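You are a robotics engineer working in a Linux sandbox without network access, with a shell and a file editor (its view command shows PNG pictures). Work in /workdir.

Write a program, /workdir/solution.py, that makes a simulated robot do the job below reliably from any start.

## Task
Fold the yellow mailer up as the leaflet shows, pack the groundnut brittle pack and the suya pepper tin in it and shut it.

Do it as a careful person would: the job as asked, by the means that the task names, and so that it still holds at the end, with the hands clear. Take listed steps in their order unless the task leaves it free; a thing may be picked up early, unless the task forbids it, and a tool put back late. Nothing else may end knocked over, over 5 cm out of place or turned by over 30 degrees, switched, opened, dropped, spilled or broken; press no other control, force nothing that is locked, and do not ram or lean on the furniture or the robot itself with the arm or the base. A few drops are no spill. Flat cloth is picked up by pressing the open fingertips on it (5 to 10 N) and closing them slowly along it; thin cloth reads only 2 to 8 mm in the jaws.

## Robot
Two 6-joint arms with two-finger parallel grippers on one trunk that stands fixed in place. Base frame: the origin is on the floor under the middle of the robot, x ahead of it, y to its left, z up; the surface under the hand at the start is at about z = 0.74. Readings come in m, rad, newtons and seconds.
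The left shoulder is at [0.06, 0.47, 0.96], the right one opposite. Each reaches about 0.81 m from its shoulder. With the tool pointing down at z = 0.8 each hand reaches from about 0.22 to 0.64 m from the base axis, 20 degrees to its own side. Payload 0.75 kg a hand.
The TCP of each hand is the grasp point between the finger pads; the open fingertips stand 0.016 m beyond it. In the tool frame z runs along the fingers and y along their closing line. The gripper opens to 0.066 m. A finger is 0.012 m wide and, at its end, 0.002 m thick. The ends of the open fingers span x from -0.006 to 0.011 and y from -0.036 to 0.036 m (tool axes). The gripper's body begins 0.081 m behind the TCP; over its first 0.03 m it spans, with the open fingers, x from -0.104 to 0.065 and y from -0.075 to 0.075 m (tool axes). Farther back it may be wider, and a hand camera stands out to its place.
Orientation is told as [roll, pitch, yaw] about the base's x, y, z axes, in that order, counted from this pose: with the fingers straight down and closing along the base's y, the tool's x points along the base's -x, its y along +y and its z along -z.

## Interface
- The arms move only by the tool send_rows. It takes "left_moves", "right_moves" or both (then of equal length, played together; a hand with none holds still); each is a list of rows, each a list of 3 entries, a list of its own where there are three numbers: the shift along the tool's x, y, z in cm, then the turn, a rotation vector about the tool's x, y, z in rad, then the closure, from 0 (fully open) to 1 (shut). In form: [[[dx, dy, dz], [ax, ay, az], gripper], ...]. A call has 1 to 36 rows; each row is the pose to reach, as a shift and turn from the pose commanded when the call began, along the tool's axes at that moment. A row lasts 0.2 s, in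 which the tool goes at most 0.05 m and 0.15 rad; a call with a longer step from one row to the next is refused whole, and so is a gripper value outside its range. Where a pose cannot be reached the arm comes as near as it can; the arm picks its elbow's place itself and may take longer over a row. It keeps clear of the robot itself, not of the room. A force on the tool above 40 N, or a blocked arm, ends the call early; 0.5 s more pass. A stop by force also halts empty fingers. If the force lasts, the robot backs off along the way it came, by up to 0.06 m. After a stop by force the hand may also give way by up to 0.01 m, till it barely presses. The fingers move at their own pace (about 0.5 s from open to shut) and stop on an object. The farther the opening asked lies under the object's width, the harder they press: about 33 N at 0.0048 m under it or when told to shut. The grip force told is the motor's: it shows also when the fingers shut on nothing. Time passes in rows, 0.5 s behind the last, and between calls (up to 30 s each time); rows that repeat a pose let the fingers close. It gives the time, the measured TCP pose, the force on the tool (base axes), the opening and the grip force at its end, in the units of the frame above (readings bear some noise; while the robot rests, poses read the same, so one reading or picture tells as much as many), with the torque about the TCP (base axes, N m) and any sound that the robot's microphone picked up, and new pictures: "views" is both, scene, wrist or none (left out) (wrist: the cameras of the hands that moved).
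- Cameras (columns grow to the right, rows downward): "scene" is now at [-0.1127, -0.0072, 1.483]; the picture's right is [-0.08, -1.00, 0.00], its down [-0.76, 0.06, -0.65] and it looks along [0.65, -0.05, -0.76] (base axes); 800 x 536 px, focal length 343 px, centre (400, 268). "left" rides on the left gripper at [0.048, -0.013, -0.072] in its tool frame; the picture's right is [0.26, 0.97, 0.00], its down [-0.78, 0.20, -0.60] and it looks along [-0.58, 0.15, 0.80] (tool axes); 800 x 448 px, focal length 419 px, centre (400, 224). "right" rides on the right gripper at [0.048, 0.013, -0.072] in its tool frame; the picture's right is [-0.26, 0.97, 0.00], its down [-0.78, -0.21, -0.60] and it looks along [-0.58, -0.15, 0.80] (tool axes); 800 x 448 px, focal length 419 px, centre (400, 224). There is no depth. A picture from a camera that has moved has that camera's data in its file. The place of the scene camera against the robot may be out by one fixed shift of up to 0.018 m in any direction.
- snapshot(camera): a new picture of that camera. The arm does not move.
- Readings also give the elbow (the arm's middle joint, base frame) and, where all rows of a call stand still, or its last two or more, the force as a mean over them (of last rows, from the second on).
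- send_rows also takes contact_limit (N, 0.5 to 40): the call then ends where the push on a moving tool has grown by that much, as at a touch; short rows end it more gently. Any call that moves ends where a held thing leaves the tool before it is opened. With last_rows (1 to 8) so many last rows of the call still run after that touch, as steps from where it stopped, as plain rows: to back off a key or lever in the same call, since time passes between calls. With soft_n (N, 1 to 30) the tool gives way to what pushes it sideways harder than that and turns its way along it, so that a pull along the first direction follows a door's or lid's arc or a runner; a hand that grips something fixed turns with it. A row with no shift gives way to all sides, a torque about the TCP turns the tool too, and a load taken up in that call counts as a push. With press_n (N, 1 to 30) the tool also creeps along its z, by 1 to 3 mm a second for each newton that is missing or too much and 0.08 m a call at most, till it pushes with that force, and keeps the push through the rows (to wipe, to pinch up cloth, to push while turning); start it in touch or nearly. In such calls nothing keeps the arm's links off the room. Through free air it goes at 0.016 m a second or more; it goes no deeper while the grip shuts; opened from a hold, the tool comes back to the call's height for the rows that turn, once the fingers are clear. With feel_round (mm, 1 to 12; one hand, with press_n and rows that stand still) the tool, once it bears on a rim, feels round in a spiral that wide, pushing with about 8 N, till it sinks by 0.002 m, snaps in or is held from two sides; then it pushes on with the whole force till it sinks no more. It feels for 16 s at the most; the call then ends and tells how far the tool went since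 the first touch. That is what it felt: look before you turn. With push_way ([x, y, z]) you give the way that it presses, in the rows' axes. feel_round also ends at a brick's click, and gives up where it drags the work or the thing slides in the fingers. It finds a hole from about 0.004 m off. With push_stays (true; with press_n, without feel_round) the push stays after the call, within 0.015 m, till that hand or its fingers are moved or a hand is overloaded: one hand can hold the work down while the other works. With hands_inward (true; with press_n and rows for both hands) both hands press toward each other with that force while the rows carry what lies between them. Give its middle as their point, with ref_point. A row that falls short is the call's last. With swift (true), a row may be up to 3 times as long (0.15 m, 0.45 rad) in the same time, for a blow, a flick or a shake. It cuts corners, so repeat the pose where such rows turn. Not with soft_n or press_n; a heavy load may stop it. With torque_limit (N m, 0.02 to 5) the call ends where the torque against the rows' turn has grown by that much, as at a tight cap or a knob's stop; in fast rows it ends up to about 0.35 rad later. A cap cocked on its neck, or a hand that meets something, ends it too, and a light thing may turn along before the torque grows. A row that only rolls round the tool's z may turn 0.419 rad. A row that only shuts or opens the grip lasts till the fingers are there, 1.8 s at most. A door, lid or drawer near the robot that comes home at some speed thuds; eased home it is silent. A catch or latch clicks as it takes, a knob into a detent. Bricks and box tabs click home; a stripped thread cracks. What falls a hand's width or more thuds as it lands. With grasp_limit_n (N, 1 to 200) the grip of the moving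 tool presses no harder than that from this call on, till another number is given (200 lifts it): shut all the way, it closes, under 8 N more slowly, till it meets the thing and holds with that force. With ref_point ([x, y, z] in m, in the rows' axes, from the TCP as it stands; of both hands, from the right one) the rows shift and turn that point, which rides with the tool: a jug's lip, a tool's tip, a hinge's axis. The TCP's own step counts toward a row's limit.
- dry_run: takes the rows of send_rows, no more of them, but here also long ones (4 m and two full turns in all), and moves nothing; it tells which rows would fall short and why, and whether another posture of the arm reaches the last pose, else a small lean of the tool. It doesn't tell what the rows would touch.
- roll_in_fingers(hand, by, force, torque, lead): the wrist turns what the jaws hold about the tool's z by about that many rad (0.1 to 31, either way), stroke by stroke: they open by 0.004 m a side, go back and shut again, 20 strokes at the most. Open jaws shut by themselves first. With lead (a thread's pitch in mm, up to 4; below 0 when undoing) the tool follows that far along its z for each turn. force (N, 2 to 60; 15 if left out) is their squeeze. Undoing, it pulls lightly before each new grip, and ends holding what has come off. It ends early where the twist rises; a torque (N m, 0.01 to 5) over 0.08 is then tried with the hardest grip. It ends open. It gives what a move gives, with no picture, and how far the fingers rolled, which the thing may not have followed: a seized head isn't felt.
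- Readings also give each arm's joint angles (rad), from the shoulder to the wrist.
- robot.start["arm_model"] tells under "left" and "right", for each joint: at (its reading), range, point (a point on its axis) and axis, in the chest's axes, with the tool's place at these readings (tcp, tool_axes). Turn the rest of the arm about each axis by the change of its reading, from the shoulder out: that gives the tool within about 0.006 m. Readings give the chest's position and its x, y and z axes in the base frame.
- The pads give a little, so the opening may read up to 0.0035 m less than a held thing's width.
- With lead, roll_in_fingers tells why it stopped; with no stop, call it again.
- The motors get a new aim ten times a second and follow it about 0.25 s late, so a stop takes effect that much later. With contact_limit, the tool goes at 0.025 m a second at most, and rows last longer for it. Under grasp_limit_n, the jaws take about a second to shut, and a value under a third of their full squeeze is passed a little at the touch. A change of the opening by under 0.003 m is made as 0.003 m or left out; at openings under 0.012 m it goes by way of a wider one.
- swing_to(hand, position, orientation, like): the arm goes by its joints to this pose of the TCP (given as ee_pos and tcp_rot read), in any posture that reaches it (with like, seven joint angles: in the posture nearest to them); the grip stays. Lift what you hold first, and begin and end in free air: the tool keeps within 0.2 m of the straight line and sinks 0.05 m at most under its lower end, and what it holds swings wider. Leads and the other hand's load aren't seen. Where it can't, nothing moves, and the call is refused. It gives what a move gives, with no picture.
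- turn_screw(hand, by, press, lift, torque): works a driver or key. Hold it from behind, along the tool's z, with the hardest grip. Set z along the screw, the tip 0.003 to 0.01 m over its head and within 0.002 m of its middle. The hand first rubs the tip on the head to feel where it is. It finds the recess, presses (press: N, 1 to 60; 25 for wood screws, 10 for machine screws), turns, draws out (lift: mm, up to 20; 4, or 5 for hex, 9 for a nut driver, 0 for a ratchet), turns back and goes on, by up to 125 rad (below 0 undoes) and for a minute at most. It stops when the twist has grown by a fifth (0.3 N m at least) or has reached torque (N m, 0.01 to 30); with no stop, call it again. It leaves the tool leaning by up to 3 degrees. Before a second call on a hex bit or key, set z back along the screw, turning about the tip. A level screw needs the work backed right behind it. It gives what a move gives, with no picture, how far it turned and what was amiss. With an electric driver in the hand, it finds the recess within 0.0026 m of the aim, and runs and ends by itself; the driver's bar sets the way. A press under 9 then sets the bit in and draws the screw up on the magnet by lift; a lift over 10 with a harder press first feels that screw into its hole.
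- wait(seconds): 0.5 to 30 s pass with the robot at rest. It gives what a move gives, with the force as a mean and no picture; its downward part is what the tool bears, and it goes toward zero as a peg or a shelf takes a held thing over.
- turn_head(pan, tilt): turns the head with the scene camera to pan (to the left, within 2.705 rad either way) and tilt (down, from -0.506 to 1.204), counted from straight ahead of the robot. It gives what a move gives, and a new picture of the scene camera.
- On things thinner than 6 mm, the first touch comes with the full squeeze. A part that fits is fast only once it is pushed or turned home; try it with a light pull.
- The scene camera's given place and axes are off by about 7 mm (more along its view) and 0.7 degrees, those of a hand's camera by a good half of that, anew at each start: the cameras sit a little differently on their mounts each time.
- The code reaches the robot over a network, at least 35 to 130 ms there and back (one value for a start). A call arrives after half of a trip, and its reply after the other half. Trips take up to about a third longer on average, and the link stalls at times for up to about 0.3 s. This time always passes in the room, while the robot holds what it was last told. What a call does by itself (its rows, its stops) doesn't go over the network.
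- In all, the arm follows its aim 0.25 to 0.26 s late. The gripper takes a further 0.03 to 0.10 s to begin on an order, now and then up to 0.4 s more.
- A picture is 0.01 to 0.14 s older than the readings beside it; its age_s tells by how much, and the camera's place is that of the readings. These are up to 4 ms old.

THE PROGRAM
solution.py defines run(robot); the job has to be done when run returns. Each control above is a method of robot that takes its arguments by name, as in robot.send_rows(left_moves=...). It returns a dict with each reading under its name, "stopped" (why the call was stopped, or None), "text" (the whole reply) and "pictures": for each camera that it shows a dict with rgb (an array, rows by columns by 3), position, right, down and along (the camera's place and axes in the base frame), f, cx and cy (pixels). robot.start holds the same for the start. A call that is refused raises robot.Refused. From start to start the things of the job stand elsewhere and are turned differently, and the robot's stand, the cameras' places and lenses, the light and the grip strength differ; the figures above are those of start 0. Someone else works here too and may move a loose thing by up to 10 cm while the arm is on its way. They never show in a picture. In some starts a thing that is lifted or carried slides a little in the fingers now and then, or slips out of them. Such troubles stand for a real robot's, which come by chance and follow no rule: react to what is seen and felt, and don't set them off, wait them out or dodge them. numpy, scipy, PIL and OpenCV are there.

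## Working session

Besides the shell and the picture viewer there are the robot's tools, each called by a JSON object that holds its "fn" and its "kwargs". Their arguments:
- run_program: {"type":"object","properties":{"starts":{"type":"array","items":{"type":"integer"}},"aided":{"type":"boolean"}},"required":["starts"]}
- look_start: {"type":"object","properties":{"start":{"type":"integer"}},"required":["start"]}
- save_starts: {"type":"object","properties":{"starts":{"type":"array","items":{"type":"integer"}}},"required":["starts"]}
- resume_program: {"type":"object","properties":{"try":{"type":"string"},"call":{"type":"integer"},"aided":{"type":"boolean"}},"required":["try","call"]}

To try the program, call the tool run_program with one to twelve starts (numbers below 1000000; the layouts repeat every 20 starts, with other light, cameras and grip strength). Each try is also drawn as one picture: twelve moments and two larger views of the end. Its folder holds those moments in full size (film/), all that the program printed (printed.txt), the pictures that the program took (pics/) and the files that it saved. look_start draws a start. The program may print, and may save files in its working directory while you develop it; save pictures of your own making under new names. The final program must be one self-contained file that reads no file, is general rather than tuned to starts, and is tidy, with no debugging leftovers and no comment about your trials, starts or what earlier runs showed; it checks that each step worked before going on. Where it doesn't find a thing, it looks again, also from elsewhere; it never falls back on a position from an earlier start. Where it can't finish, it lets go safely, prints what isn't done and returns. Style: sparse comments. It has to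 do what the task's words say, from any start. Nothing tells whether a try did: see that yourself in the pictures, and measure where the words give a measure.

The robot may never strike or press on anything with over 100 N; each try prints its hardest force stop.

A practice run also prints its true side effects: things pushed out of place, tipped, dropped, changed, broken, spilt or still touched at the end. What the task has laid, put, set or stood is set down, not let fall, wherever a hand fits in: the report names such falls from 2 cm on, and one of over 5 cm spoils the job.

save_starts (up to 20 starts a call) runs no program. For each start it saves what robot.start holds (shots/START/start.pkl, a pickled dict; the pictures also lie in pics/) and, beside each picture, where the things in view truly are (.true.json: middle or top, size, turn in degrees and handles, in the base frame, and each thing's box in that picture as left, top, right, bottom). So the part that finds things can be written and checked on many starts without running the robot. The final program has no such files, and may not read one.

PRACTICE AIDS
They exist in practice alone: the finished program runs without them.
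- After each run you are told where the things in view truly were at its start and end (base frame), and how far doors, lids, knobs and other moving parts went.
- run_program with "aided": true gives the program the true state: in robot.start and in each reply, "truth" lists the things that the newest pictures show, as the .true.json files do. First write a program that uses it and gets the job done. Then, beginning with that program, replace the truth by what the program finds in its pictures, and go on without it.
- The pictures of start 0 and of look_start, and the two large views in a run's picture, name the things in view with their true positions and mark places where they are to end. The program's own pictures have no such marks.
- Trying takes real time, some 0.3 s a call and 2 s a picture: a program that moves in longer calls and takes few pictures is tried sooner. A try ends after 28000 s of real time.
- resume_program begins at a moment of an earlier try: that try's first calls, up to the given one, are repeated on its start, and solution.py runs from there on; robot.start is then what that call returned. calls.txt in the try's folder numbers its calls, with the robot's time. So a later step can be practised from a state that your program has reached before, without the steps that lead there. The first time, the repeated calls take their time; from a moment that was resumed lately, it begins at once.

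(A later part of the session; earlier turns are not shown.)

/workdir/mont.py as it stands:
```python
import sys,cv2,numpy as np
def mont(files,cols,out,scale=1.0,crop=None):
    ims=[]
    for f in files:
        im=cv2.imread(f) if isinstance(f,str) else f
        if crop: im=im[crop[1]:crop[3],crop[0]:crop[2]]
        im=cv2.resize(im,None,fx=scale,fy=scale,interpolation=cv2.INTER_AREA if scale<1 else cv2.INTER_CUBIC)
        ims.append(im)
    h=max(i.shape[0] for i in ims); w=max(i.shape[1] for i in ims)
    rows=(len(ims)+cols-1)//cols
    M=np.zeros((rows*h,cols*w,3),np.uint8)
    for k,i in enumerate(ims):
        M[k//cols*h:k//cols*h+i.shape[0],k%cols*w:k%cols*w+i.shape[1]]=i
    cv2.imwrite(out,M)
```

```bash
cd /workdir && python3 sm.py 093; ./lg 093_start206 220 | awk '/checkpoint 5/{f=1} f' | head -90; ./lg 093_start205 200 | grep -n -i "goal\|look\|surveyed" | head -14
```

```text
093_start200 |1@12 T T |2@36 S S S S |3@47 pry pry pry pry [!the ear does not come up] spat over |4@98 ears ears |5@135 back scoop roll seat |6@186 scoop roll seat |7@211 shift T T |8@240 wings <q0.23 d-5.3,2.3> tuck carry in in |9@272
093_start205 |1@12 T T |2@36 S S S S S S S S S S S S S S S S |3@77 pry spat over |4@103 ears ears |5@139 back scoop roll seat |6@190 shift scoop roll seat |7@222 T T |8@244 wings tuck in in |9@272
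093_start206 |1@12 T T |2@36 S S |3@42 pry spat over |4@68 ears ears |5@104 S S back [!the back wall does not stay up] back [!the back wall does not stay up] back [!the back wall does not stay up] back [!the back wall does not stay up] FAILED
== checkpoint 5 call 104 t 278.1 clicks 0
105 slide:16 |L p(-186 0 13) e(-1 0 0) F(0 1 3) w0 |R p(184 -1 12) e(-1 -1 -0) F(-1 2 3) w0   
  look1 r0 q0.94 o0.92 (363 -38 -94) d(1.1 -0.3 0.2) 
106 slide:19 |L p(-186 -0 3) e(-1 -0 -2) F(-2 -0 15) w0 |R p(184 -1 3) e(-1 -1 -1) F(1 -1 14) w0   # lt=0 
107 drag:6 |L p(-184 -6 3) e(-3 2 -1) F(2 6 2) w0 |R p(188 -27 3) e(0 -3 -1) F(-5 7 3) w0   # M(351 -39 742)y-96 t0 
108 slide:22 |L p(-186 -2 33) e(-2 -1 -2) F(0 1 -6) w0 |R p(187 -6 33) e(1 -3 -1) F(-1 0 -5) w0   # M(350 -39 742)y-96 t0 
  look1 r0 q0.95 o0.91 (349 -40 -96) d(1.0 -0.6 -0.1) 
110 pin:4 |L p(-78 -26 138) e(0 0 1) F(-5 -4 1) w0   
  look2 r0 q0.95 o0.92 (349 -39 -96) d(0.3 -0.5 -0.4) 
111 pin:6 |L p(-39 26 12) e(-1 2 -0) F(-4 -3 3) w0   
112 pin:7 |L p(-39 27 4) e(-1 3 -1) F(-2 -3 22) w0   # M(350 -40 741)y-96 t0 
113 raise_back_wall:11 |R p(120 81 123) e(0 -1 0) F(5 -6 -1) w27   
114 raise_back_wall:12 |R p(96 92 37) e(1 0 -0) F(0 0 2) w27   
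115 pinch_card:1 |R p(95 92 37) e(-0 -0 -0) F(-2 3 7) w2   # rbe=90 
arc 0.0 18 70.0
117 raise_back_wall:17 |R p(94 35 44) e(-1 -1 -1) F(2 1 10) w2  DECK right 0  # B=69 rbe=91 
118 raise_back_wall:24 |R p(95 67 49) e(0 -1 -1) F(6 -4 1) w2  DECK right 6  # B=32 rbe=90 
119 raise_back_wall:25 |R p(95 69 49) e(-0 1 -0) F(4 -3 1) w27   # B=27 rbe=88 
120 raise_back_wall:26 |R p(94 71 90) e(-1 1 1) F(-0 0 -5) w27   
  look1 r0 q0.91 o0.89 (349 -41 -96) d(1.0 -0.2 -0.2) B=27/27
121 raise_back_wall:12 |R p(96 73 49) e(1 0 0) F(0 1 2) w27   
122 pinch_card:1 |R p(95 73 49) e(-0 1 0) F(-1 3 6) w2   # rbe=89 
arc 26.652207554416748 18 89.3553246589253
124 raise_back_wall:17 |R p(93 22 36) e(-2 -1 1) F(2 -1 13) w2  DECK right 0  # B=90 rbe=91 
125 raise_back_wall:24 |R p(94 59 51) e(-1 -0 1) F(7 -6 4) w2   # B=44 rbe=90 
126 raise_back_wall:25 |R p(93 59 50) e(-2 -0 0) F(5 -5 1) w27   # B=37 rbe=88 
127 raise_back_wall:26 |R p(94 63 89) e(-1 2 -1) F(-1 0 -4) w27   
  look1 r0 q0.95 o0.89 (349 -41 -96) d(0.9 -0.5 -0.2) B=36/37
128 raise_back_wall:12 |R p(95 66 50) e(0 2 -0) F(-1 1 3) w27   
129 pinch_card:1 |R p(95 66 49) e(0 2 -1) F(0 -0 3) w2   # rbe=89 
arc 36.31151805816776 18 92.01074200200578
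131 raise_back_wall:17 |R p(94 21 34) e(-1 -1 1) F(-2 3 9) w2   # M(349 -40 741)y-96 t0 B=92 rbe=90 
133 raise_back_wall:24 |R p(95 58 50) e(0 -0 -1) F(8 -6 1) w2   # B=44 rfe=91 
134 raise_back_wall:25 |R p(93 59 51) e(-2 2 0) F(6 -6 2) w27   # rbe=88 
135 raise_back_wall:26 |R p(94 62 91) e(-1 1 1) F(-0 1 -4) w27   
  look1 r0 q0.94 o0.89 (348 -41 -97) d(1.1 -0.0 -0.6) B=44/44
136 raise_back_wall:12 |R p(96 59 50) e(1 2 -1) F(-1 1 3) w27   # M(349 -41 741)y-96 t0 
137 pinch_card:1 |R p(95 59 50) e(0 2 -1) F(-1 1 7) w2   # rbe=89 
arc 44.49556681323019 16.50443318676981 92.29295057976655
139 raise_back_wall:17 |R p(94 22 35) e(-1 0 1) F(-1 1 10) w2   # B=92 rbe=90 
141 raise_back_wall:24 |R p(95 58 51) e(-0 1 0) F(6 -6 2) w2   # B=45 
142 raise_back_wall:25 |R p(95 59 50) e(-0 1 -0) F(7 -6 1) w27   # rbe=88 
143 raise_back_wall:26 |R p(95 63 91) e(-0 3 0) F(-2 1 -5) w27   
  look1 r0 q0.93 o0.89 (348 -41 -97) d(0.3 -0.2 -0.6) B=46/45
144 raise_back_wall:12 |R p(93 56 51) e(-2 -0 1) F(-2 1 3) w27   
145 pinch_card:1 |R p(94 57 49) e(-1 0 -1) F(-1 1 8) w2   # rbe=90 
arc 45.50689818134872 15.493101818651283 92.32782407521893
147 raise_back_wall:17 |R p(94 21 33) e(-1 -0 0) F(-1 1 8) w2   # B=92 
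149 raise_back_wall:24 |R p(95 57 50) e(-0 -1 -0) F(7 -7 1) w2   # B=45 
150 raise_back_wall:25 |R p(95 58 51) e(-0 0 1) F(6 -7 1) w27   # B=44 rbe=88 
151 raise_back_wall:26 |R p(94 61 90) e(-1 0 -0) F(-0 -0 -4) w27   
  look1 r0 q0.94 o0.89 (348 -41 -97) d(0.3 -0.1 -0.7) B=45/44
152 raise_back_wall:12 |R p(94 59 50) e(-1 1 -0) F(-1 2 3) w27   
153 pinch_card:1 |R p(94 58 49) e(-1 1 -1) F(2 -2 4) w2   # rbe=90 
arc 44.652914299954126 16.347085700045874 92.29837635517083
155 raise_back_wall:17 |R p(94 22 33) e(-1 0 0) F(-1 1 8) w2   # M(349 -41 741)y-97 t0 B=92 
157 raise_back_wall:24 |R p(95 57 49) e(-0 -1 -1) F(7 -8 0) w2   # B=45 
158 raise_back_wall:25 |R p(95 58 50) e(0 -0 -0) F(5 -5 1) w27   # B=44 rbe=88 
159 raise_back_wall:26 |R p(96 61 90) e(1 1 -1) F(-1 1 -4) w27   
  look1 r0 q0.94 o0.89 (348 -41 -97) d(0.5 -0.5 -0.0) B=45/44
STOPPED the back wall does not stay up
164 withdraw:9 |L p(-55 6 152) e(1 1 2) F(1 -0 -5) w0   # M(349 -40 741)y-97 t0 lfe=90 
  look1 r0 q0.95 o0.91 (347 -41 -97) d(1.2 -1.1 -0.0) base=1/0 B=45/44 lid=2/-0 lo=-0/0 lt=2/-0 li=-2/0
167 level:5 |R p(151 12 22) e(1 -1 0) F(-1 0 2) w0   
168 level:6 |R p(151 8 3) e(1 -1 -1) F(0 1 14) w0   # M(348 -41 742)y-97 t0 
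169 pin:4 |L p(-78 -26 139) e(0 0 2) F(-4 -4 1) w0   
  look2 r0 q0.92 o0.92 (348 -41 -97) d(0.1 -0.1 -0.1) 
170 pin:6 |L p(-39 24 11) e(-1 -0 -1) F(-5 -3 3) w0   
171 pin:7 |L p(-37 26 5) e(1 2 0) F(-3 -3 24) w0   # M(348 -41 741)y-97 t0 
172 drag:6 |L p(-38 25 5) e(1 1 1) F(7 6 8) w0 |R p(150 9 4) e(1 -5 -1) F(9 -10 19) w0   # M(348 -40 741)y-97 t0 
173 first_side:10 |L p(-39 25 4) e(-0 0 -1) F(-7 -7 16) w0 |R p(150 9 3) e(-0 0 -0) F(-3 3 7) w0   
174 first_side:11 |L p(-39 25 4) e(-1 -0 -1) F(-2 -2 22) w0   # M(349 -40 741)y-97 t0 
175 unpin:2 |R p(194 9 126) e(-1 -0 1) F(-1 1 -5) w0   
  look1 r0 q0.95 o0.91 (347 -41 -97) d(0.9 -1.1 0.2) 
177 raise_back_wall:11 |R p(120 47 137) e(0 -1 1) F(5 -4 -0) w26   
178 raise_back_wall:12 |R p(93 56 52) e(-2 -1 2) F(-1 1 3) w26   
179 pinch_card:1 |R p(94 55 51) e(-1 -2 1) F(-0 3 8) w2   # rbe=90 
arc 44.5806053367542 16.419394663245797 92.2958829426467
181 raise_back_wall:17 |R p(94 19 32) e(-1 -3 -1) F(-0 0 10) w2   # B=92 
182 raise_back_wall:24 |R p(95 56 51) e(-0 -2 1) F(8 -8 3) w2   # B=44 
183 raise_back_wall:25 |R p(94 57 51) e(-1 -1 1) F(4 -5 2) w27   # rbe=88 
184 raise_back_wall:26 |R p(95 61 91) e(0 1 1) F(-0 -1 -5) w27   
  look1 r0 q0.94 o0.89 (348 -41 -97) d(0.9 -0.9 0.2) B=43/44
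185 raise_back_wall:12 |R p(96 58 51) e(1 -0 0) F(-1 1 3) w27   
186 pinch_card:1 |R p(95 58 50) e(0 -0 -1) F(0 1 5) w2   # rbe=89 
arc 43.343816813800856 17.656183186199144 92.25323506254486
188 raise_back_wall:17 |R p(94 20 32) e(-1 -1 -1) F(-2 2 10) w2   # M(348 -40 741)y-97 t0 B=92 rbe=90 
189 raise_back_wall:24 |R p(95 56 49) e(0 -1 -1) F(7 -7 0) w2   # B=45 
190 raise_back_wall:25 |R p(95 57 50) e(-0 -1 -0) F(1 -0 1) w27   # B=44 rbe=88 
191 raise_back_wall:26 |R p(96 62 90) e(1 1 -0) F(-1 0 -5) w27   
16:surveyed [ 391.1   -88.41 -130.27] err [-4.9   3.59 -0.27] head [-6.48 18.59  1.8  -0.08 -0.1  -0.57] [array([ 0.46,  0.01,  0.11, -1.79,  1.26, -0.15]), array([-1.08,  0.16,  0.  ,  3.73,  1.2 , -2.2
45:goal [353.89   0.   -90.  ]
47:  look1 r0 q0.94 o0.98 (391 -88 -130) d(-0.3 0.2 0.0) 
51:  look1 r0 q0.97 o0.97 (377 -12 -101) d(0.4 0.7 0.4) 
53:  look1 r0 q0.96 o0.97 (377 -12 -101) d(0.3 0.7 0.3) 
57:  look1 r0 q0.97 o0.97 (367 -1 -95) d(0.5 1.3 0.3) 
59:  look1 r0 q0.95 o0.98 (367 -1 -95) d(0.4 1.4 0.2) 
63:  look1 r0 q0.97 o0.97 (365 -1 -94) d(0.6 1.4 0.1) 
65:  look1 r0 q0.95 o0.98 (365 -1 -94) d(0.5 1.3 0.1) 
69:  look1 r0 q0.97 o0.97 (364 -2 -94) d(0.1 0.7 -0.4) 
71:  look1 r0 q0.96 o0.98 (364 -2 -94) d(0.1 0.7 -0.4) 
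75:  look1 r0 q0.97 o0.97 (363 -1 -93) d(0.6 0.6 0.1) 
77:  look1 r0 q0.96 o0.97 (363 -1 -93) d(0.5 0.7 0.0) 
81:  look1 r0 q0.97 o0.97 (363 -3 -93) d(0.1 0.7 0.3) 
```

```bash
cd /workdir && ./lg 093_start205 200 | sed -n 45,95p | grep -v "^  look" ; ./lg 093_start200 230 | awk '/checkpoint 3/{f=1} /checkpoint 4/{f=0} f' | head -30
```

```text
goal [353.89   0.   -90.  ]
38 slide:16 |L p(-121 -92 11) e(1 -2 -1) F(-0 0 3) w0 |R p(133 -0 13) e(2 -0 0) F(-1 1 2) w0   
39 slide:19 |L p(-121 -92 3) e(1 -2 -2) F(-1 -4 16) w0 |R p(135 -2 2) e(4 -2 -3) F(5 -2 12) w0   # M(396 -93 741)y-130 t0 
40 drag:6 |L p(-77 -234 1) e(-1 -7 -4) F(-0 6 1) w0 |R p(63 7 1) e(3 3 -4) F(11 1 11) w0   # M(381 -15 741)y-101 t0 
41 slide:22 |L p(-127 -110 31) e(-3 -3 -3) F(-1 -1 -6) w0 |R p(119 8 34) e(-1 2 -0) F(1 -0 -4) w0   # M(381 -15 742)y-101 t0 
43 slide:16 |L p(-132 -2 11) e(-1 -2 -2) F(0 -1 3) w0 |R p(133 -1 11) e(2 -1 -1) F(-1 1 3) w0   
44 slide:19 |L p(-131 -1 3) e(-0 -1 -1) F(-1 0 17) w0 |R p(133 -2 2) e(2 -2 -3) F(3 -2 11) w0   # M(382 -16 741)y-101 t0 
45 drag:6 |L p(-140 -55 4) e(-5 2 -1) F(1 9 3) w0 |R p(123 1 2) e(3 -1 -3) F(10 -6 15) w0   # M(371 -4 742)y-95 t0 
46 slide:22 |L p(-135 -9 32) e(-3 -2 -3) F(-1 -1 -5) w0 |R p(129 1 35) e(-1 0 1) F(0 -1 -5) w0   
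48 slide:16 |L p(-131 -2 11) e(-0 -2 -1) F(1 1 2) w0 |R p(131 -1 10) e(0 -1 -2) F(1 0 3) w0   
49 slide:19 |L p(-132 -2 3) e(-1 -2 -1) F(-5 -3 15) w0 |R p(133 -2 1) e(2 -2 -4) F(0 1 10) w0   # M(372 -5 741)y-95 t0 
50 drag:6 |L p(-134 -28 4) e(-4 1 -0) F(3 8 4) w0 |R p(133 -2 2) e(2 -0 -3) F(-1 2 10) w0   # M(370 -4 741)y-94 t0 
51 slide:22 |L p(-134 -5 33) e(-3 -2 -1) F(0 1 -5) w0 |R p(132 -2 32) e(2 -2 -3) F(0 -1 -4) w0   # M(369 -4 742)y-94 t0 
53 slide:16 |L p(-133 -3 11) e(-2 -3 -1) F(-0 -1 3) w0 |R p(131 -3 12) e(-0 -3 -1) F(-1 1 3) w0   
54 slide:19 |L p(-132 -3 3) e(-1 -3 -1) F(-7 -7 20) w0 |R p(131 -3 1) e(-0 -3 -3) F(-1 -0 9) w0   # M(370 -5 741)y-94 t0 
55 drag:6 |L p(-134 -22 4) e(-3 3 -1) F(3 8 3) w0 |R p(131 -4 1) e(1 -2 -4) F(-4 2 9) w0   # M(368 -5 741)y-93 t0 
56 slide:22 |L p(-133 -5 33) e(-2 -1 -2) F(0 -0 -6) w0 |R p(132 -2 33) e(1 -2 -1) F(-2 2 -5) w0   # M(368 -5 742)y-93 t0 
58 slide:16 |L p(-128 -2 13) e(3 -2 0) F(1 1 3) w0 |R p(134 -0 14) e(3 -0 1) F(-1 -0 2) w0   
59 slide:19 |L p(-129 -1 4) e(2 -1 -1) F(2 3 11) w0 |R p(134 -2 1) e(3 -3 -3) F(1 -0 11) w0   # M(368 -5 741)y-93 t0 
60 drag:6 |L p(-134 -20 4) e(-2 1 -0) F(4 9 3) w0 |R p(133 -2 2) e(3 -1 -3) F(6 -4 13) w0   # M(367 -4 741)y-93 t0 
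61 slide:22 |L p(-134 -5 31) e(-3 -3 -3) F(1 0 -5) w0 |R p(132 -1 34) e(1 -1 -1) F(0 -0 -5) w0   # M(367 -4 742)y-93 t0 
63 slide:16 |L p(-131 -2 12) e(-0 -2 -0) F(0 2 2) w0 |R p(132 -2 13) e(1 -2 0) F(-1 1 3) w0   
64 slide:19 |L p(-131 -2 3) e(-0 -2 -1) F(-3 -4 17) w0 |R p(132 -1 2) e(1 -2 -3) F(1 -2 11) w0   # M(368 -6 741)y-93 t0 
65 drag:6 |L p(-134 -18 4) e(-3 1 -1) F(4 7 3) w0 |R p(132 -2 2) e(2 -0 -3) F(2 -1 12) w0   # M(367 -5 741)y-93 t0 
66 slide:22 |L p(-132 -6 32) e(-1 -4 -2) F(1 1 -6) w0 |R p(133 -2 32) e(2 -2 -3) F(0 0 -5) w0   # M(367 -6 742)y-93 t0 
68 slide:16 |L p(-130 -2 12) e(1 -2 -1) F(1 1 3) w0 |R p(132 -1 13) e(1 -1 0) F(-1 2 2) w0   
69 slide:19 |L p(-130 -2 4) e(1 -2 -1) F(-1 -3 13) w0 |R p(132 -2 1) e(1 -2 -3) F(-1 0 8) w0   # M(368 -7 741)y-93 t0 
70 drag:6 |L p(-135 -19 4) e(-2 -0 -0) F(4 8 4) w0 |R p(132 -3 1) e(3 -1 -3) F(4 -3 11) w0   # M(366 -6 741)y-92 t0 
71 slide:22 |L p(-134 -5 31) e(-3 -3 -3) F(0 -0 -5) w0 |R p(131 0 36) e(0 0 2) F(0 -0 -5) w0   
73 slide:16 |L p(-133 -2 10) e(-2 -2 -3) F(-1 1 3) w0 |R p(132 -1 11) e(1 -1 -2) F(0 0 3) w0   
74 slide:19 |L p(-134 -2 3) e(-3 -2 -1) F(-5 -4 17) w0 |R p(132 -1 1) e(1 -1 -3) F(2 -0 12) w0   # M(366 -7 741)y-92 t0 
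75 drag:6 |L p(-136 -16 4) e(-2 -1 -0) F(4 8 3) w0 |R p(130 -2 1) e(2 0 -3) F(5 -2 10) w0   # M(361 -5 741)y-90 t0 
76 slide:22 |L p(-131 -4 35) e(0 -2 0) F(3 2 -4) w0 |R p(131 2 35) e(0 2 1) F(-0 1 -4) w0   
== checkpoint 3 call 77 t 160.4 clicks 0
78 pin:4 |L p(-19 -35 138) e(1 -0 1) F(-5 -4 0) w0   
== checkpoint 3 call 47 t 103.5 clicks 0
48 pin:4 |L p(-20 -38 138) e(0 -3 1) F(-6 -4 1) w0   
  look2 r0 q0.96 o0.98 (353 -2 -91) d(0.2 -1.0 -0.3) 
49 pin:6 |L p(10 -34 11) e(0 1 -1) F(-6 -5 3) w0   
50 pin:7 |L p(12 -33 5) e(2 2 1) F(-1 1 25) w0   # M(352 -3 741)y-91 t0 
51 catch_edge:5 |R p(155 -90 9) e(-1 -4 1) F(-1 2 3) w66   
52 catch_edge:6 |R p(155 -90 -0) e(6 -4 -0) F(19 -8 17) w66   
53 catch_edge:9 |R p(148 -88 0) e(-1 -2 0) F(9 -2 7) w66   
54 pry_front_ear:5 |R p(139 -88 31) e(2 -2 -4) F(8 -2 -2) w66   # rfe=34 
55 pry_front_ear:6 |R p(159 -87 36) e(0 -1 1) F(-6 5 -3) w66   # rfe=12 
  look2 r0 q0.95 o0.98 (354 -2 -91) d(0.3 -0.3 -0.4) rfe=8/12
56 catch_edge:5 |R p(155 -87 9) e(-1 -1 1) F(4 -3 2) w66   
57 catch_edge:6 |R p(145 -88 -0) e(-4 -2 -0) F(6 -1 3) w66   
58 pry_front_ear:5 |R p(133 -87 31) e(-4 -1 -4) F(2 -1 -6) w66   # rfe=43 
59 pry_front_ear:6 |R p(158 -85 35) e(-1 1 0) F(-6 4 -3) w66   # rfe=17 
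  look2 r0 q0.91 o0.97 (354 -2 -91) d(-0.0 -0.2 -0.4) rfe=-1/17
60 catch_edge:5 |R p(157 -85 8) e(1 1 -0) F(4 -3 2) w66   
61 catch_edge:6 |R p(152 -84 0) e(4 2 0) F(12 -4 6) w66   
62 catch_edge:9 |R p(143 -89 0) e(-6 -3 0) F(6 -3 2) w66   # rfe=18 
63 pry_front_ear:5 |R p(134 -88 36) e(-3 -2 1) F(1 0 -5) w66   # rfe=45 
64 pry_front_ear:6 |R p(158 -87 37) e(-1 -1 2) F(-7 4 -2) w66   # rfe=19 
  look2 r0 q0.92 o0.97 (354 -2 -91) d(0.1 -0.3 -0.5) rfe=-1/19
65 catch_edge:5 |R p(156 -86 8) e(0 0 -0) F(5 -3 2) w66   
66 catch_edge:6 |R p(154 -86 -0) e(6 -0 -0) F(16 -5 15) w66   
67 catch_edge:9 |R p(143 -90 1) e(-6 -4 1) F(4 -3 2) w66   
68 pry_front_ear:5 |R p(135 -88 34) e(-2 -2 -1) F(1 -1 -6) w66   # rfe=43 
69 pry_front_ear:6 |R p(159 -84 35) e(-0 2 0) F(-6 4 -3) w66   # rfe=19 
  look2 r0 q0.93 o0.97 (354 -2 -91) d(0.1 -0.4 -0.4) rfe=-1/19
STOPPED the ear does not come up
73 withdraw:5 |L p(12 -33 6) e(2 3 2) F(-1 1 2) w0   # M(352 -3 742)y-91 t0 
```

```bash
cd /workdir && ./lg 093_start200 260 | awk '/checkpoint 8/{f=1} f' | head -60; cat src/b2_fit.py
```

```text
== checkpoint 8 call 240 t 620.4 clicks 4
241 fold_wings:17 |L p(-132 95 180) e(-3 0 1) F(-7 -11 -2) w37 |R p(130 93 180) e(0 -2 2) F(6 -10 -2) w37   
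  look1 r0 q0.84 o0.93 (364 0 -90) d(0.4 2.6 -0.2) 
242 fold_wings:19 |L p(-119 82 140) e(2 -0 1) F(9 12 -1) w37 |R p(120 83 146) e(-1 1 7) F(-3 6 1) w37   
243 pinch_card:1 |L p(-119 82 141) e(2 -0 2) F(1 3 0) w2 |R p(119 83 146) e(-2 1 7) F(-2 4 4) w2   # M(359 -1 743)y-90 t1 lid=-16 rw=-1 
244 fold_wings:21 |L p(-87 30 146) e(-1 4 4) F(-8 -6 5) w2 |R p(82 27 150) e(-4 1 7) F(6 -6 9) w2   # M(363 -1 744)y-89 t2 lid=3 lw=90 rw=93 
245 fold_wings:23 |L p(-82 -20 81) e(3 2 6) F(3 -1 9) w2 |R p(85 -22 76) e(-0 1 1) F(-1 -1 3) w2   # M(367 -1 745)y-89 t3 lid=63 lw=89 rw=92 
247 fold_wings:25 |L p(-87 -23 81) e(1 -1 -0) F(7 1 -5) w16 |R p(88 -23 79) e(0 -1 -1) F(-6 3 -6) w16   # M(369 0 741)y-89 t0 lid=46 lw=88 rw=88 
248 fold_wings:28 |L p(-136 -32 139) e(0 -0 -2) F(7 1 -4) w16 |R p(137 -33 142) e(1 -1 1) F(-6 1 -4) w16   
  look3 ..r130 q0.23 o0.28 (374 7 -89) d(-5.3 2.3 -0.3) lid=44/46 tuck=-4/-1 lw=84/88 rw=83/88
250 fold_tuck:8 |R p(109 -44 177) e(-0 0 -1) F(2 -5 3) w37 |L p(-35 100 117) e(0 -3 -1) F(-7 -11 1) w0   
  look3 r0 q0.84 o0.87 (374 2 -89) d(-0.9 2.3 -0.0) 
251 fold_tuck:11 |R p(95 -43 176) e(1 1 -2) F(3 -4 4) w37 |L p(11 67 80) e(0 -3 1) F(-8 -11 3) w0   
252 fold_tuck:12 |R p(65 -44 177) e(1 0 -1) F(3 -5 3) w37 |L p(11 56 79) e(0 0 1) F(8 12 -5) w0   
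253 pinch_card:1 |R p(65 -43 177) e(1 1 -1) F(4 -4 2) w2   # lid=43 tuck=-2 
254 fold_tuck:15 |R p(63 -47 117) e(-1 -3 -2) F(1 -4 4) w2 |L p(12 54 82) e(1 -2 3) F(-2 -2 -2) w0   # M(377 3 743)y-88 t1 lid=48 tuck=88 
255 fold_tuck:15 |R p(64 -56 148) e(-0 2 -1) F(-2 5 -2) w2 |L p(13 53 83) e(2 -2 4) F(1 2 -2) w0   # M(374 1 741)y-89 t0 lid=45 tuck=44 
256 fold_tuck:19 |R p(174 -59 149) e(0 -1 -0) F(-2 4 -6) w26 |L p(-179 90 150) e(-0 -1 1) F(3 10 -4) w0   
  look3 r0 q0.93 o0.95 (379 1 -89) d(1.2 2.2 -0.4) lid=42/45 tuck=44/44 lw=82/88 rw=92/88
258 carry:14 |L p(-123 3 35) e(-1 -1 -3) F(-3 -5 3) w0 |R p(122 5 37) e(-1 0 -0) F(2 -5 3) w0   
  look3 r0 q0.92 o0.94 (379 2 -89) d(0.9 2.4 -0.4) 
259 carry:20 |L p(-99 5 37) e(1 0 1) F(-14 6 -7) w0 |R p(99 5 36) e(-1 -0 0) F(15 7 -8) w0   # M(365 0 742)y-90 t0 lid=44 lw=89 rw=89 
260 carry:21 |L p(-210 4 107) e(-0 -1 -1) F(3 6 -5) w0 |R p(209 5 108) e(-1 0 0) F(-1 5 -4) w0   # M(365 -1 741)y-90 t0 lw=88 rw=88 
  look3 r0 q0.94 o0.97 (369 0 -90) d(0.0 1.5 0.0) lid=42/44 tuck=43/44 lw=86/88 rw=89/88
== checkpoint in call 261 t 706.8 clicks 4
262 tuck_in:21 |R p(-24 -63 180) e(-2 -3 -1) F(8 -6 -1) w66 |L p(-72 114 92) e(0 1 1) F(-6 -11 3) w0   
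  look3 r0 q0.89 o0.95 (369 0 -90) d(0.3 1.6 0.1) 
263 tuck_in:24 |R p(-24 -64 165) e(-2 -3 -2) F(-2 1 3) w66 |L p(-21 81 49) e(2 1 -3) F(1 1 2) w0   
264 tuck_in:25 |L p(-22 66 52) e(0 -0 0) F(8 11 -6) w0   
265 lead:2 |R p(-21 -38 97) e(1 -1 -0) F(8 -10 1) w51 |L p(-22 67 55) e(-0 1 3) F(-1 1 -3) w0   # M(370 0 741)y-89 t0 lid=55 tuck=121 
266 lead:2 |R p(-15 -38 65) e(7 9 -3) F(0 -3 9) w49 |L p(-21 64 55) e(1 -2 3) F(-0 1 -2) w0   # M(369 -2 741)y-89 t0 B=91 lid=66 tuck=129 lw=89 rw=89 
267 tuck_in:34 |L p(-212 101 122) e(-0 1 -0) F(2 10 -4) w0   # lid=67 tuck=128 
268 tuck_in:38 |R p(-17 7 67) e(5 6 -0) F(10 -6 11) w66   # M(371 -1 741)y-89 t0 lid=91 tuck=88 
269 hold_shut:2 |R p(-17 8 67) e(5 7 0) F(8 -5 16) w66   
271 hold_shut:6 |R p(-21 1 138) e(1 0 1) F(-0 0 -4) w66   # M(372 0 741)y-89 t0 
  look3 r0 q0.92 o0.95 (373 1 -89) d(0.0 -1.3 -0.0) lid=91/91 tuck=86/88 lw=69/89 rw=74/89
== checkpoint 9 call 272 t 761.0 clicks 4


# ---------------------------------------------------------------- the mailer as it is being folded

NAMES = list(PANELS)
FLAT = np.full((880, 1000), -1, np.int8)
for _k, _name in enumerate(NAMES):
    cv2.fillPoly(FLAT, [np.int32((np.array(PANELS[_name][3]) + [250, 130]) * 32 - 8)], _k, shift=4)
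RIMS = [edge_samples(np.array(PANELS[name][3], float), 4.0) for name in NAMES]


def family(name):
    """A panel and all that hang on it."""
    return [name] + [n for child in NAMES if PANELS[child][0] == name for n in family(child)]


def placed(place, angles):
    return {name: (place.R @ R, place.origin + place.R @ t) for name, (R, t) in fold(angles).items()}


def cast(view, frames, pixels, behind=None):
    """For each pixel, the number of the panel that it shows (-1: none, -2: a cut edge) and its distance."""
    rays = np.c_[(pixels - view.centre) / view.f, np.ones(len(pixels))] @ view.R
    shown, depth = (a.copy() for a in behind) if behind else (np.full(len(pixels), -1), np.full(len(pixels), np.inf))
    for name, (R, t) in frames.items():
        k, eye, way = NAMES.index(name), R.T @ (view.t - t), R.T @ rays.T
        near = CARD * (eye[2] > CARD / 2)
        for z, label in ((near, k), (CARD - near, -2)):
            s = (z - eye[2]) / (way[2] + 1e-9)
            hit = FLAT[np.clip((eye[1] + 130 + s * way[1]) * 2, 0, 879).astype(int),
                       np.clip((eye[0] + 250 + s * way[0]) * 2, 0, 999).astype(int)] == k
            hit &= (s > 0) & (s < depth)
            shown[hit], depth[hit] = label, s[hit]
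    return shown, depth


def mismatch(view, pixels, shown):
    """How badly these pixels agree with the panels that they should show."""
    card, shade = (image[pixels[:, 1], pixels[:, 0]] for image in (view.card, view.shade))
    yellow, other = np.maximum(card, 0), np.maximum(-card, 0)
    mean = np.bincount(shown + 2, yellow * shade) / (np.bincount(shown + 2, yellow) + 1e-6)
    uneven = np.minimum(np.abs(shade - mean[shown + 2]) / 0.4, 1)
    return np.where(shown == -1, yellow, 0.6 * yellow * uneven + other * np.where(shown == -2, 0.3, 1)).sum()


def pixels_round(view, points, count):
    """About so many evenly spread pixels that cover these points."""
    corners = view.project(points[view.depth(points) > 20]).reshape(-1, 2)
    size = np.array(view.card.shape[::-1])
    low, high = np.clip(corners.min(0, initial=1e4) - 4, 0, size), np.clip(corners.max(0, initial=-1e4) + 4, 0, size)
    step = max(1.0, np.sqrt(np.prod(np.maximum(high - low, 0)) / count))
    return np.stack(np.meshgrid(*(np.arange(a, b, step).astype(int) for a, b in zip(low, high))), -1).reshape(-1, 2)


def corners_of(frames, names):
    return np.vstack([np.c_[PANELS[n][3], np.zeros(len(PANELS[n][3]))] @ frames[n][0].T + frames[n][1] for n in names])


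def overlap(view, place, angles):
    """How well the mailer's outline and the yellow in and round it cover each other, from 0 to 1."""
    frames = placed(place, angles)
    corners = corners_of(frames, NAMES)
    pixels = pixels_round(view, np.vstack([corners + 14 * way for way in (X, -X, Y, -Y)]), 12000)
    card, yellow, arms = (image[pixels[:, 1], pixels[:, 0]] for image in (view.card, view.yellow, view.arms))
    shown = cast(view, frames, pixels)[0]
    right, bare = (shown != -1) & (card > 0), (shown > 0) & (card < 0) & (arms == 0)
    stray = (shown == -1) & (card > 0) & (yellow > 0.4 * view.level)
    return right.sum() / ((right | bare | stray).sum() + 50)


def search_angle(views, place, angles, name, low, high):
    """The angle of one crease, between these bounds, that agrees best with the pictures."""
    tried = np.linspace(low, high, 2 + int((high - low) / 3))
    moving = family(name)
    frames = [placed(place, {**angles, name: a}) for a in tried]
    costs = np.zeros(len(tried))
    for view in views:
        pixels = pixels_round(view, np.vstack([corners_of(f, moving) for f in frames]), 9000)
        if len(pixels):
            behind = cast(view, {n: f for n, f in frames[0].items() if n not in moving}, pixels)
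            costs += [mismatch(view, pixels, cast(view, {n: f[n] for n in moving}, pixels, behind)[0]) for f in frames]
    return tried[np.argmin(costs + 0.02 * np.abs(tried - angles[name]))]


def search_place(view, place, angles, reach):
    """The place, within this reach, at which the mailer's outline covers the yellow best."""
    pixels = pixels_round(view, corners_of(placed(place, angles), NAMES), np.inf)
    low, high = pixels.min(0) - 30, pixels.max(0) + 30
    pixels = np.stack(np.meshgrid(*(np.arange(a, b) for a, b in zip(low, high))), -1)
    card = cv2.copyMakeBorder(view.card, *[200] * 4, cv2.BORDER_CONSTANT)
    best = (-np.inf, place)
    for yaw in np.arange(-3, 4) * reach / 12:
        frames = placed(Place(*(place.values + [0, 0, yaw])), angles)
        shape = (cast(view, frames, pixels.reshape(-1, 2))[0] != -1).reshape(pixels.shape[:2]).astype(np.float32)
        r = int(reach / 2.4)
        area = card[low[1] + 200 - r:high[1] + 200 + r, low[0] + 200 - r:high[0] + 200 + r]
        _, score, _, at = cv2.minMaxLoc(cv2.matchTemplate(area, shape, cv2.TM_CCORR))
        if score > best[0]:
            middle = view.on_plane(view.project(place.origin) + at - r, TABLE)[0]
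            best = score, Place(*middle[:2], place.values[2] + yaw)
    return best[1]


def edge_equations(view, place, angles, reach):
    """For the panels' edges in sight: how each moves with the place and the angles, and how far off it is seen."""
    frames = placed(place, angles)
    points, along, outward, owner = [], [], [], []
    for k, (R, t) in enumerate(frames[name] for name in NAMES):
        flat, way = RIMS[k]
        points.append(np.c_[flat, np.full(len(flat), CARD * ((view.t - t) @ R[:, 2] > CARD / 2))] @ R.T + t)
        along.append(way @ R[:, :2].T)
        outward.append(np.cross(along[-1], R[:, 2]))
        owner.append(np.full(len(flat), k))
    points, along, outward, owner = map(np.concatenate, (points, along, outward, owner))
    pixels, normals = view.across(points, along, outward)
    own, beyond = (cast(view, frames, pixels + s * normals)[0] for s in (-1.2, 0.5))
    facing = np.array([frames[name][0][:, 2] for name in NAMES])
    flush = (beyond >= 0) & (np.abs((facing[beyond] * facing[owner]).sum(1)) > 0.9)
    seen = (own == owner) & ~flush & view.inside(pixels) & (view.depth(points) > 30)
    points, along, owner, pixels, normals, beyond = (a[seen] for a in (points, along, owner, pixels, normals, beyond))
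    offset, drop = find_drops(view.yellow, pixels, normals, reach, 0.3 * view.level, view.arms)
    rise_offset, rise = find_drops(-view.yellow, pixels, normals, reach, 0.3 * view.level, view.arms)
    rising = (beyond >= 0) & (rise > drop)
    offset, drop = np.where(rising, rise_offset, offset), np.where(rising, rise, drop)
    weight = np.clip(drop / view.level / 0.25 - 0.3, 0, 1) * np.where(beyond == -1, 1, 0.3)
    weight *= np.linalg.norm(view.project(points + 4 * along) - pixels, axis=1).clip(0, 2) / 2
    motions = [X + 0 * points, Y + 0 * points, np.cross(np.radians(Z), points - place.origin)]
    for name in NAMES:
        (R, t), (_, point, out, _) = frames[name], PANELS[name]
        moved = np.isin(owner, [NAMES.index(n) for n in family(name)])[:, None]
        motions.append(moved * np.cross(R @ np.radians(np.cross(vec(*out, 0), Z)),
                                        points - t - R @ vec(*point, CARD / 2)))
    return np.array([((view.project(points + m) - pixels) * normals).sum(1) for m in motions]).T, offset, weight


def fit_mailer(views, place, angles, spread):
    """Refines the place and the angles. Gives them, and the share of the edges that then fit in each view."""
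    x = first = np.r_[place.values, [angles[name] for name in NAMES]]
    stiffness = 1 / np.r_[10, 10, 3, [spread.get(name, 0.01 if name == "base" else 2) for name in NAMES]] ** 2
    for reach in (4, 3, 2, 2):
        found = []
        for view in views:
            J, offset, weight = edge_equations(view, place, angles, reach * view.zoom)
            found.append((J / view.zoom, offset / view.zoom, weight))
        J, offset, weight = map(np.concatenate, zip(*found))
        d = np.zeros(len(x))
        for _ in range(3):
            w = 0.5 * weight / (1 + ((offset - J @ d) / (reach / 3)) ** 2) ** 2
            d = np.linalg.solve(J.T @ (J * w[:, None]) + np.diag(stiffness),
                                J.T @ (w * offset) + stiffness * (first - x))
        x = x + d
        place, angles = Place(*x[:3]), dict(zip(NAMES, x[3:]))
    shares = [(weight * (np.abs(offset - J @ d) < 0.8)).sum() / (weight.sum() + 5) for J, offset, weight in found]
    return place, angles, shares


def find_mailer(views, place, guesses, unsure):
    """The mailer's place and angles, sought near this place first and then farther off; None if nothing fits."""
    best = (-np.inf, None)
    for reach, angles in product((0, 35, 130), guesses):
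        found, angles = place, dict(angles)
        for attempt in range(1 + bool(unsure) + bool(reach)):
            if reach and attempt < 2:
                found = search_place(views[0], found, angles, 35 if attempt else reach)
            for name, bounds in unsure.items():
                angles[name] = search_angle(views, found, angles, name, *bounds)
            found, fitted, edges = fit_mailer(views, found, angles, dict.fromkeys(unsure, 8))
            angles.update({name: fitted[name] for name in unsure})
        areas = [overlap(view, found, angles) for view in views]
        score = np.mean(edges) + 3 * np.mean(areas)
        LOG.fit = getattr(LOG, 'fit', '') + 'r%d q%.2f o%.2f ' % (reach, edges[0], areas[0])  #DBG
        if areas[0] > 0.74 and edges[0] + areas[0] > 1.25 and score > best[0] + 0.04:
            best = score, (found, angles)
            if edges[0] + areas[0] > 1.68 and areas[0] > 0.85:
                break
    return best[1]
```

```bash
cd /workdir && awk '$2>640 && $2<900' runs/092_start200/calls.txt | awk '{printf "%s:%s:%s ", $1,$2,substr($4,1,4)}'; echo; ls runs/092_start200/pics | grep png | awk -F_ '$1>215 && $1<300' | tr '\n' ' '; cat sh.py; cat runs/092_start200/pics/003_scene.json
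```

```text
251:640.1:send 252:640.9:send 253:641.1:snap 254:643.6:send 255:645.0:send 256:647.1:send 257:650.5:send 258:657.2:send 259:658.9:send 260:660.9:send 261:662.5:send 262:666.6:send 263:667.5:send 264:669.8:send 265:671.1:send 266:672.8:send 267:678.5:send 268:683.0:send 269:698.6:wait 270:700.4:send 271:703.1:send 272:706.6:send 273:716.8:send 274:728.7:send 275:730.9:send 276:732.1:send 277:737.2:send 278:739.9:send 279:741.7:send 280:745.1:send 281:748.2:send 282:749.6:send 283:775.2:wait 284:777.7:send 285:780.1:send 286:792.1:send 287:796.2:send 288:799.1:send 289:802.2:send 290:807.8:send 291:809.2:send 292:810.9:send 293:812.5:send 294:813.6:send 295:814.5:swin 296:816.1:send 297:817.9:send 298:820.6:swin 299:821.5:send 300:827.0:send 301:828.5:send 302:830.1:send 303:831.7:send 304:832.8:send 305:833.6:swin 306:835.3:send 307:837.1:send 308:839.8:swin 309:840.7:send 310:846.2:send 311:847.7:send 312:849.3:send 313:851.0:send 314:852.0:send 315:852.9:swin 316:854.5:send 317:856.4:send 318:859.1:swin 319:860.5:send 320:872.3:send 321:873.7:send 322:875.3:send 323:877.0:send 324:878.0:send 325:878.9:swin 326:880.5:send 327:882.4:send 328:885.2:swin 329:886.5:send 330:898.5:send 331:899.9:send 
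220_scene.png 226_left.png 226_scene.png 243_scene.png 244_left.png 244_scene.png 253_right.png 253_scene.png 269_scene.png 270_scene.png 272_left.png 279_scene.png 281_scene.png 283_right.png 290_scene.png 292_scene.png import sys,glob,os
from mont import *
# sh.py run|last cols scale kind[:i,j,k | :a-b]   (indices into the list of that kind's pictures)
R=sys.argv[1]
R=sorted(glob.glob('runs/*'))[-1] if R=='last' else sorted(glob.glob('runs/'+R+'*'))[-1]
cols=int(sys.argv[2]); sc=float(sys.argv[3])
if os.path.exists('m1.png'): os.remove('m1.png')
N={'r':'right','l':'left','s':'scene','a':'*'}; fs=[]
for i in sys.argv[4:]:
    al=[f for f in sorted(glob.glob(f'{R}/pics/*_{N[i[0]]}.png')) if '/000_' not in f]
    fs+=al if len(i)==1 else sum([eval('al[%s]'%k) if ':' in k else [al[int(k)]] for k in i[1:].split(',')],[])
ims=[]
for f in fs:
    im=cv2.imread(f)
    if 'scene' in f: im=cv2.resize(im[150:374,200:600],None,fx=2,fy=2,interpolation=cv2.INTER_CUBIC)
    cv2.putText(im,os.path.basename(f)[:5],(5,30),0,1,(255,255,255),2); ims.append(im)
mont(ims,cols,'m1.png',sc)
{"position": [-0.119, -0.0, 1.4751], "right": [-0.0004, -1.0, 0.0], "down": [-0.8132, 0.0003, -0.582], "along": [0.582, -0.0002, -0.8132], "f": 412.1, "cx": 400.0, "cy": 268.0, "age_s": 0.049}
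```

```bash
cd /workdir && ls runs/092_start200/pics | grep png | tr '\n' ' '; wc -l runs/092_start200/calls.txt; ls runs/092_start200/film
```

```text
000_left.png 000_right.png 000_scene.png 003_scene.png 004_left.png 004_right.png 005_left.png 005_right.png 006_left.png 006_right.png 008_left.png 008_right.png 009_left.png 009_right.png 011_left.png 011_right.png 012_left.png 012_right.png 015_scene.png 016_scene.png 017_scene.png 018_scene.png 020_left.png 030_scene.png 032_scene.png 034_right.png 048_scene.png 050_right.png 059_scene.png 061_right.png 070_scene.png 072_scene.png 073_scene.png 078_scene.png 079_scene.png 083_scene.png 084_left.png 084_scene.png 091_right.png 091_scene.png 096_right.png 096_scene.png 101_right.png 101_scene.png 106_right.png 106_scene.png 114_scene.png 115_left.png 115_scene.png 129_scene.png 130_right.png 130_scene.png 140_scene.png 141_left.png 141_scene.png 166_scene.png 167_right.png 167_scene.png 185_scene.png 186_scene.png 190_scene.png 191_left.png 191_scene.png 201_scene.png 208_scene.png 220_scene.png 226_left.png 226_scene.png 243_scene.png 244_left.png 244_scene.png 253_right.png 253_scene.png 269_scene.png 270_scene.png 272_left.png 279_scene.png 281_scene.png 283_right.png 290_scene.png 292_scene.png 300_left.png 300_right.png 300_scene.png 301_left.png 301_right.png 301_scene.png 302_left.png 302_right.png 302_scene.png 314_left.png 314_right.png 314_scene.png 315_left.png 315_right.png 315_scene.png 318_left.png 318_right.png 318_scene.png 328_left.png 328_right.png 328_scene.png 338_left.png 338_right.png 338_scene.png 348_left.png 348_right.png 348_scene.png 358_left.png 358_right.png 358_scene.png 368_left.png 368_right.png 368_scene.png 378_left.png 378_right.png 378_scene.png 388_left.png 388_right.png 388_scene.png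 398_left.png 398_right.png 398_scene.png 408_left.png 408_right.png 408_scene.png 409_left.png 409_right.png 409_scene.png 412_left.png 412_right.png 412_scene.png 422_left.png 422_right.png 422_scene.png 432_left.png 432_right.png 432_scene.png 442_left.png 442_right.png 442_scene.png 452_left.png 452_right.png 452_scene.png 462_left.png 462_right.png 462_scene.png 440 runs/092_start200/calls.txt
00_0s.png
01_78s.png
02_220s.png
03_349s.png
04_466s.png
05_615s.png
06_729s.png
07_802s.png
08_887s.png
09_993s.png
10_1120s.png
11_1188s.png
```

```bash
cd /workdir && python3 - <<'E'
from mont import *
import cv2
ims=[]
for n in (300,301,314):
    for k in ('scene','left','right'):
        im=cv2.imread(f'runs/092_start200/pics/{n}_{k}.png')
        if k=='scene': im=cv2.resize(im[190:339,267:533],(800,448),interpolation=cv2.INTER_CUBIC)
        cv2.putText(im,f'{n}{k}',(5,30),0,1,(255,255,255),2); ims.append(im)
mont(ims,3,'m1.png',0.55)
E
cat src/b_vision.py | sed -n 1,175p
```

```text
# ---------------------------------------------------------------- pictures

class View:
    """A picture and the pose of its camera: R turns base axes into camera axes, t is its place."""

    def __init__(self, picture, pose=None, zoom=1):
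        self.rgb = picture["rgb"]
        self.f = picture["f"]
        self.centre = vec(picture["cx"], picture["cy"]) - 0.5
        self.R, self.t = pose or (nearest_rotation([picture["right"], picture["down"], picture["along"]]),
                                  vec(*picture["position"]) * 1000)
        self.soft = cv2.GaussianBlur(self.rgb.astype(np.float32), (0, 0), 0.7)
        self.zoom = zoom
        red, green, blue = self.soft.transpose(2, 0, 1)
        self.yellow = green - blue
        self.level = np.percentile(self.yellow, 99)
        self.shade = np.log(green + 10)
        self.grey = np.abs(red - blue) + np.abs(self.yellow) < 0.35 * red + 6
        self.card = np.clip((self.yellow - 0.54 * (red - blue)) / (0.1 * np.abs(red - blue) + 2), -1, 1) * ~self.grey
        self.card[green > 1.1 * red + 3] = -1
        self.arms = cv2.morphologyEx(np.uint8(self.grey & (red < self.level)), cv2.MORPH_OPEN,
                                     np.ones((3 * zoom, 3 * zoom)))
        self.arms = cv2.dilate(self.arms, np.ones((7, 7)))

    def project(self, points, pose=None):
        R, t = pose or (self.R, self.t)
        c = (points - t) @ R.T
        return c[..., :2] / np.maximum(c[..., 2:], 1) * self.f + self.centre

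    def depth(self, points):
        return (points - self.t) @ self.R[2]

    def inside(self, pixels, margin=4):
        high, wide = self.yellow.shape
        return (pixels.min(-1) > margin) & (pixels[..., 0] < wide - 1 - margin) & (pixels[..., 1] < high - 1 - margin)

    def on_plane(self, pixels, z):
        rays = np.c_[(np.atleast_2d(pixels) - self.centre) / self.f, np.ones(len(np.atleast_2d(pixels)))] @ self.R
        return self.t + rays * ((z - self.t[2]) / rays[:, 2:])

    def across(self, points, along, outward):
        """Pixels of edge points, and the unit directions that cross the edges outward there."""
        pixels = self.project(points)
        tangent = self.project(points + along) - pixels
        normal = tangent[:, ::-1] * [1, -1] / (np.linalg.norm(tangent, axis=1, keepdims=True) + 1e-9)
        return pixels, normal * np.sign(((self.project(points + outward) - pixels) * normal).sum(1, keepdims=True))


def find_drops(image, pixels, normals, reach, cap=np.inf, blind=None):
    """Along each normal, the offset in pixels and the height of the best drop in the image."""
    s = np.arange(-reach - 1, reach + 1.1, 0.5)
    where = (pixels[:, None] + normals[:, None] * s[:, None])[..., ::-1].transpose(2, 0, 1)
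    profile = map_coordinates(image, where, order=1, mode="nearest")
    drop, s = profile[:, :-4] - profile[:, 4:], s[2:-2]
    if blind is not None:
        drop *= 1 - map_coordinates(blind, where, order=0, mode="nearest")[:, 2:-2]
    k = np.clip(np.argmax(np.minimum(drop, cap) * (1 - 0.3 * np.abs(s) / reach), 1), 1, len(s) - 2)
    a, b, c = (drop[np.arange(len(k)), k + i] for i in (-1, 0, 1))
    return s[k] + 0.5 * np.clip(0.5 * (a - c) / np.minimum(a - 2 * b + c, -1e-6), -1, 1), b


def shifted(pose, d):
    return pose[0] @ rotm(-d[3:]), pose[1] + d[:3]


def difference(pose, origin):
    return np.r_[pose[1] - origin[1], rotv(pose[0].T @ origin[0])]


def pull_camera(view, points, targets, normals, usable, scale, origin, stiffness):
    """Moves the camera so that the points fall on their target edges. Gives the misses and the information matrix."""
    steps = np.diag([.01] * 3 + [1e-5] * 3)
    for _ in range(3):
        pixels = view.project(points)
        miss = ((targets - pixels) * normals).sum(1)
        J = np.array([((view.project(points, shifted((view.R, view.t), d)) - pixels) * normals).sum(1) / d.sum()
                      for d in steps]).T
        weight = usable / (1 + (miss / scale) ** 2) ** 2
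        info = J.T @ (J * weight[:, None])
        d = np.linalg.solve(info + np.diag(stiffness),
                            J.T @ (weight * miss) - stiffness * difference((view.R, view.t), origin))
        view.R, view.t = shifted((view.R, view.t), d)
    return ((targets - view.project(points)) * normals).sum(1), info


FINGER_EDGES = np.array([[[-1.56, 0.03, 16], [-18.98, 4.73, -34]],
                         [[-2.1, 0.01, 16], [6.5, 0.08, 16]],
                         [[8.24, 2.25, 16], [16.56, 18.94, -24]]])


def find_mount(pictures, mount, width):
    """The hand camera's pose on its gripper, from the outline of the open fingers."""
    view = View(dict(pictures[0], rgb=np.max([p["rgb"] for p in pictures], 0)), mount)
    red = view.soft[..., 0]
    points, along, outward = [], [], []
    for side in (1, -1):
        for a, b in (FINGER_EDGES + [0, width / 2, 0]) * [1, side, 1]:
            for f in np.linspace(.08, .9, 12):
                points.append(a + f * (b - a))
                along.append(unit(b - a))
                outward.append(unit(points[-1] - [2, side * (width / 2 + 2), -5]))
    points, along, outward = np.array(points), np.array(along), np.array(outward)
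    for reach in (45, 30, 20, 12, 8, 5, 4, 4):
        pixels, normals = view.across(points, along, outward)
        offset, drop = find_drops(-np.log(red + 25) if reach > 4 else -red / 60, pixels, normals, reach)
        usable = (drop > 0.2) & view.inside(pixels, 6)
        pull_camera(view, points, pixels + normals * offset[:, None], normals, usable, max(1, reach / 3), mount,
                    max(reach ** 2 / 8, 1) / vec(4, 4, 4, .007, .007, .007) ** 2)
    LOG('mount', view.t, usable.mean())  #DBG
    return view.R, view.t


# ---------------------------------------------------------------- the flat blank

# The right half, seen from above: x to the right from the middle of the base, y toward the lid.
OUTLINE = np.array([
    (0, -112.5), (8.1, -114.8), (10.5, -123.4), (95, -123.6), (95, -121.6), (123.5, -119.8), (148.8, -106),
    (149, -65.8), (144.2, -61.8), (144, -60.4), (163.3, -60.5), (163.2, -56.5), (232.5, -53.5), (232.7, -41),
    (235.8, -39), (235.8, -22), (232.5, -20), (232.5, 20), (235.8, 22), (235.8, 39), (232.5, 41), (232.4, 53.6),
    (163.3, 56.8), (163.3, 60.8), (144, 60.8), (143.9, 62.1), (148.7, 66.1), (148.8, 106.2), (123.8, 120.1),
    (94.9, 122), (92.7, 127.3), (98.5, 128.9), (110.8, 135.8), (122.8, 147.4), (133.4, 161.1), (142, 175),
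    (142.1, 212.1), (87.3, 231.5), (87.1, 238.4), (82, 238.4), (81.9, 280), (77.5, 287.7), (72.5, 293.2),
    (62.8, 296.8), (0, 296.8)])
BLANK = np.r_[OUTLINE, OUTLINE[-2:0:-1] * [-1, 1]]
BASE = np.array([(98, 59, 0), (98, -59, 0), (-98, -59, 0), (-98, 59, 0)])
SLOT = np.array([(88.6, 18.8), (88.6, 43.4), (93, 43.4), (93, 18.8)])
SLOTS = [(SLOT * [sx, sy])[::sx * sy] for sx in (1, -1) for sy in (1, -1)]


# Each panel: its parent, a point of its crease, the way it lies from there when flat, and its corners.
PANELS = {
    "base": (None, (0, 59), (0, -1), [(-98.2, -59), (98.2, -59), (98.2, 59), (-98.2, 59)]),
    "front wall": ("base", (0, -59), (0, -1), [(95, -59), (-95, -59), *BLANK[-3:], *OUTLINE[:4]]),
    "back wall": ("base", (0, 59), (0, 1), [(-95, 59), (95, 59), (95, 123.9), (-95, 123.9)]),
    "lid": ("back wall", (0, 123.9), (0, 1), [(-86.9, 123.9), (86.9, 123.9), (86.9, 238.4), (-86.9, 238.4)]),
    "tuck flap": ("lid", (0, 238.4), (0, 1), BLANK[39:50])}
for _side, _s in (("right", 1), ("left", -1)):
    for _name, _parent, _x, _corners in (
            ("front ear", "front wall", 95, [(95, -62), *OUTLINE[4:9]]),
            ("back ear", "back wall", 95, [(95, 62), *OUTLINE[25:30]]),
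            ("lid wing", "lid", 86.9, [(86.9, 126.6), *OUTLINE[30:38]]),
            ("outer wall", "base", 98.2, [(98.2, 60.6), (98.2, -60.6), (163.3, -60.6), (163.3, 60.6)]),
            ("wall top", _side + " outer wall", 163.3, [(163.3, 56.7), (163.3, -56.7), (170.1, -56.4), (170.1, 56.4)]),
            ("inner wall", _side + " wall top", 170.1, [(170.1, 56.4), (170.1, -56.4), *OUTLINE[12:22]])):
        PANELS[f"{_side} {_name}"] = _parent, (_s * _x, 0), (_s, 0), (np.array(_corners) * [_s, 1])[::_s]


def fold(angles):
    """For each panel, the rotation and the shift that take it from the flat blank to where these angles put it."""
    frames = {}
    for name, (parent, point, out, _) in PANELS.items():
        R, t = frames[parent] if parent else (np.eye(3), np.zeros(3))
        Q, point = turn(np.cross(vec(*out, 0), Z), angles[name]), vec(*point, CARD / 2)
        frames[name] = R @ Q, t + R @ (point - Q @ point)
    return frames


def edge_samples(polygon, spacing=3.0):
    points, along = [], []
    for a, b in zip(polygon, np.roll(polygon, -1, 0)):
        length = np.linalg.norm(b - a)
        count = int((length - 3) / spacing)
        for f in (np.arange(count) + 0.5) / max(count, 1):
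            points.append(a + unit(b - a) * (1.5 + f * (length - 3)))
            along.append(unit(b - a))
    return np.array(points).reshape(-1, 2), np.array(along).reshape(-1, 2)


class Place:
    """Where the mailer's base lies on the table."""

    def __init__(self, x, y, yaw):
        self.values = vec(x, y, yaw)
```

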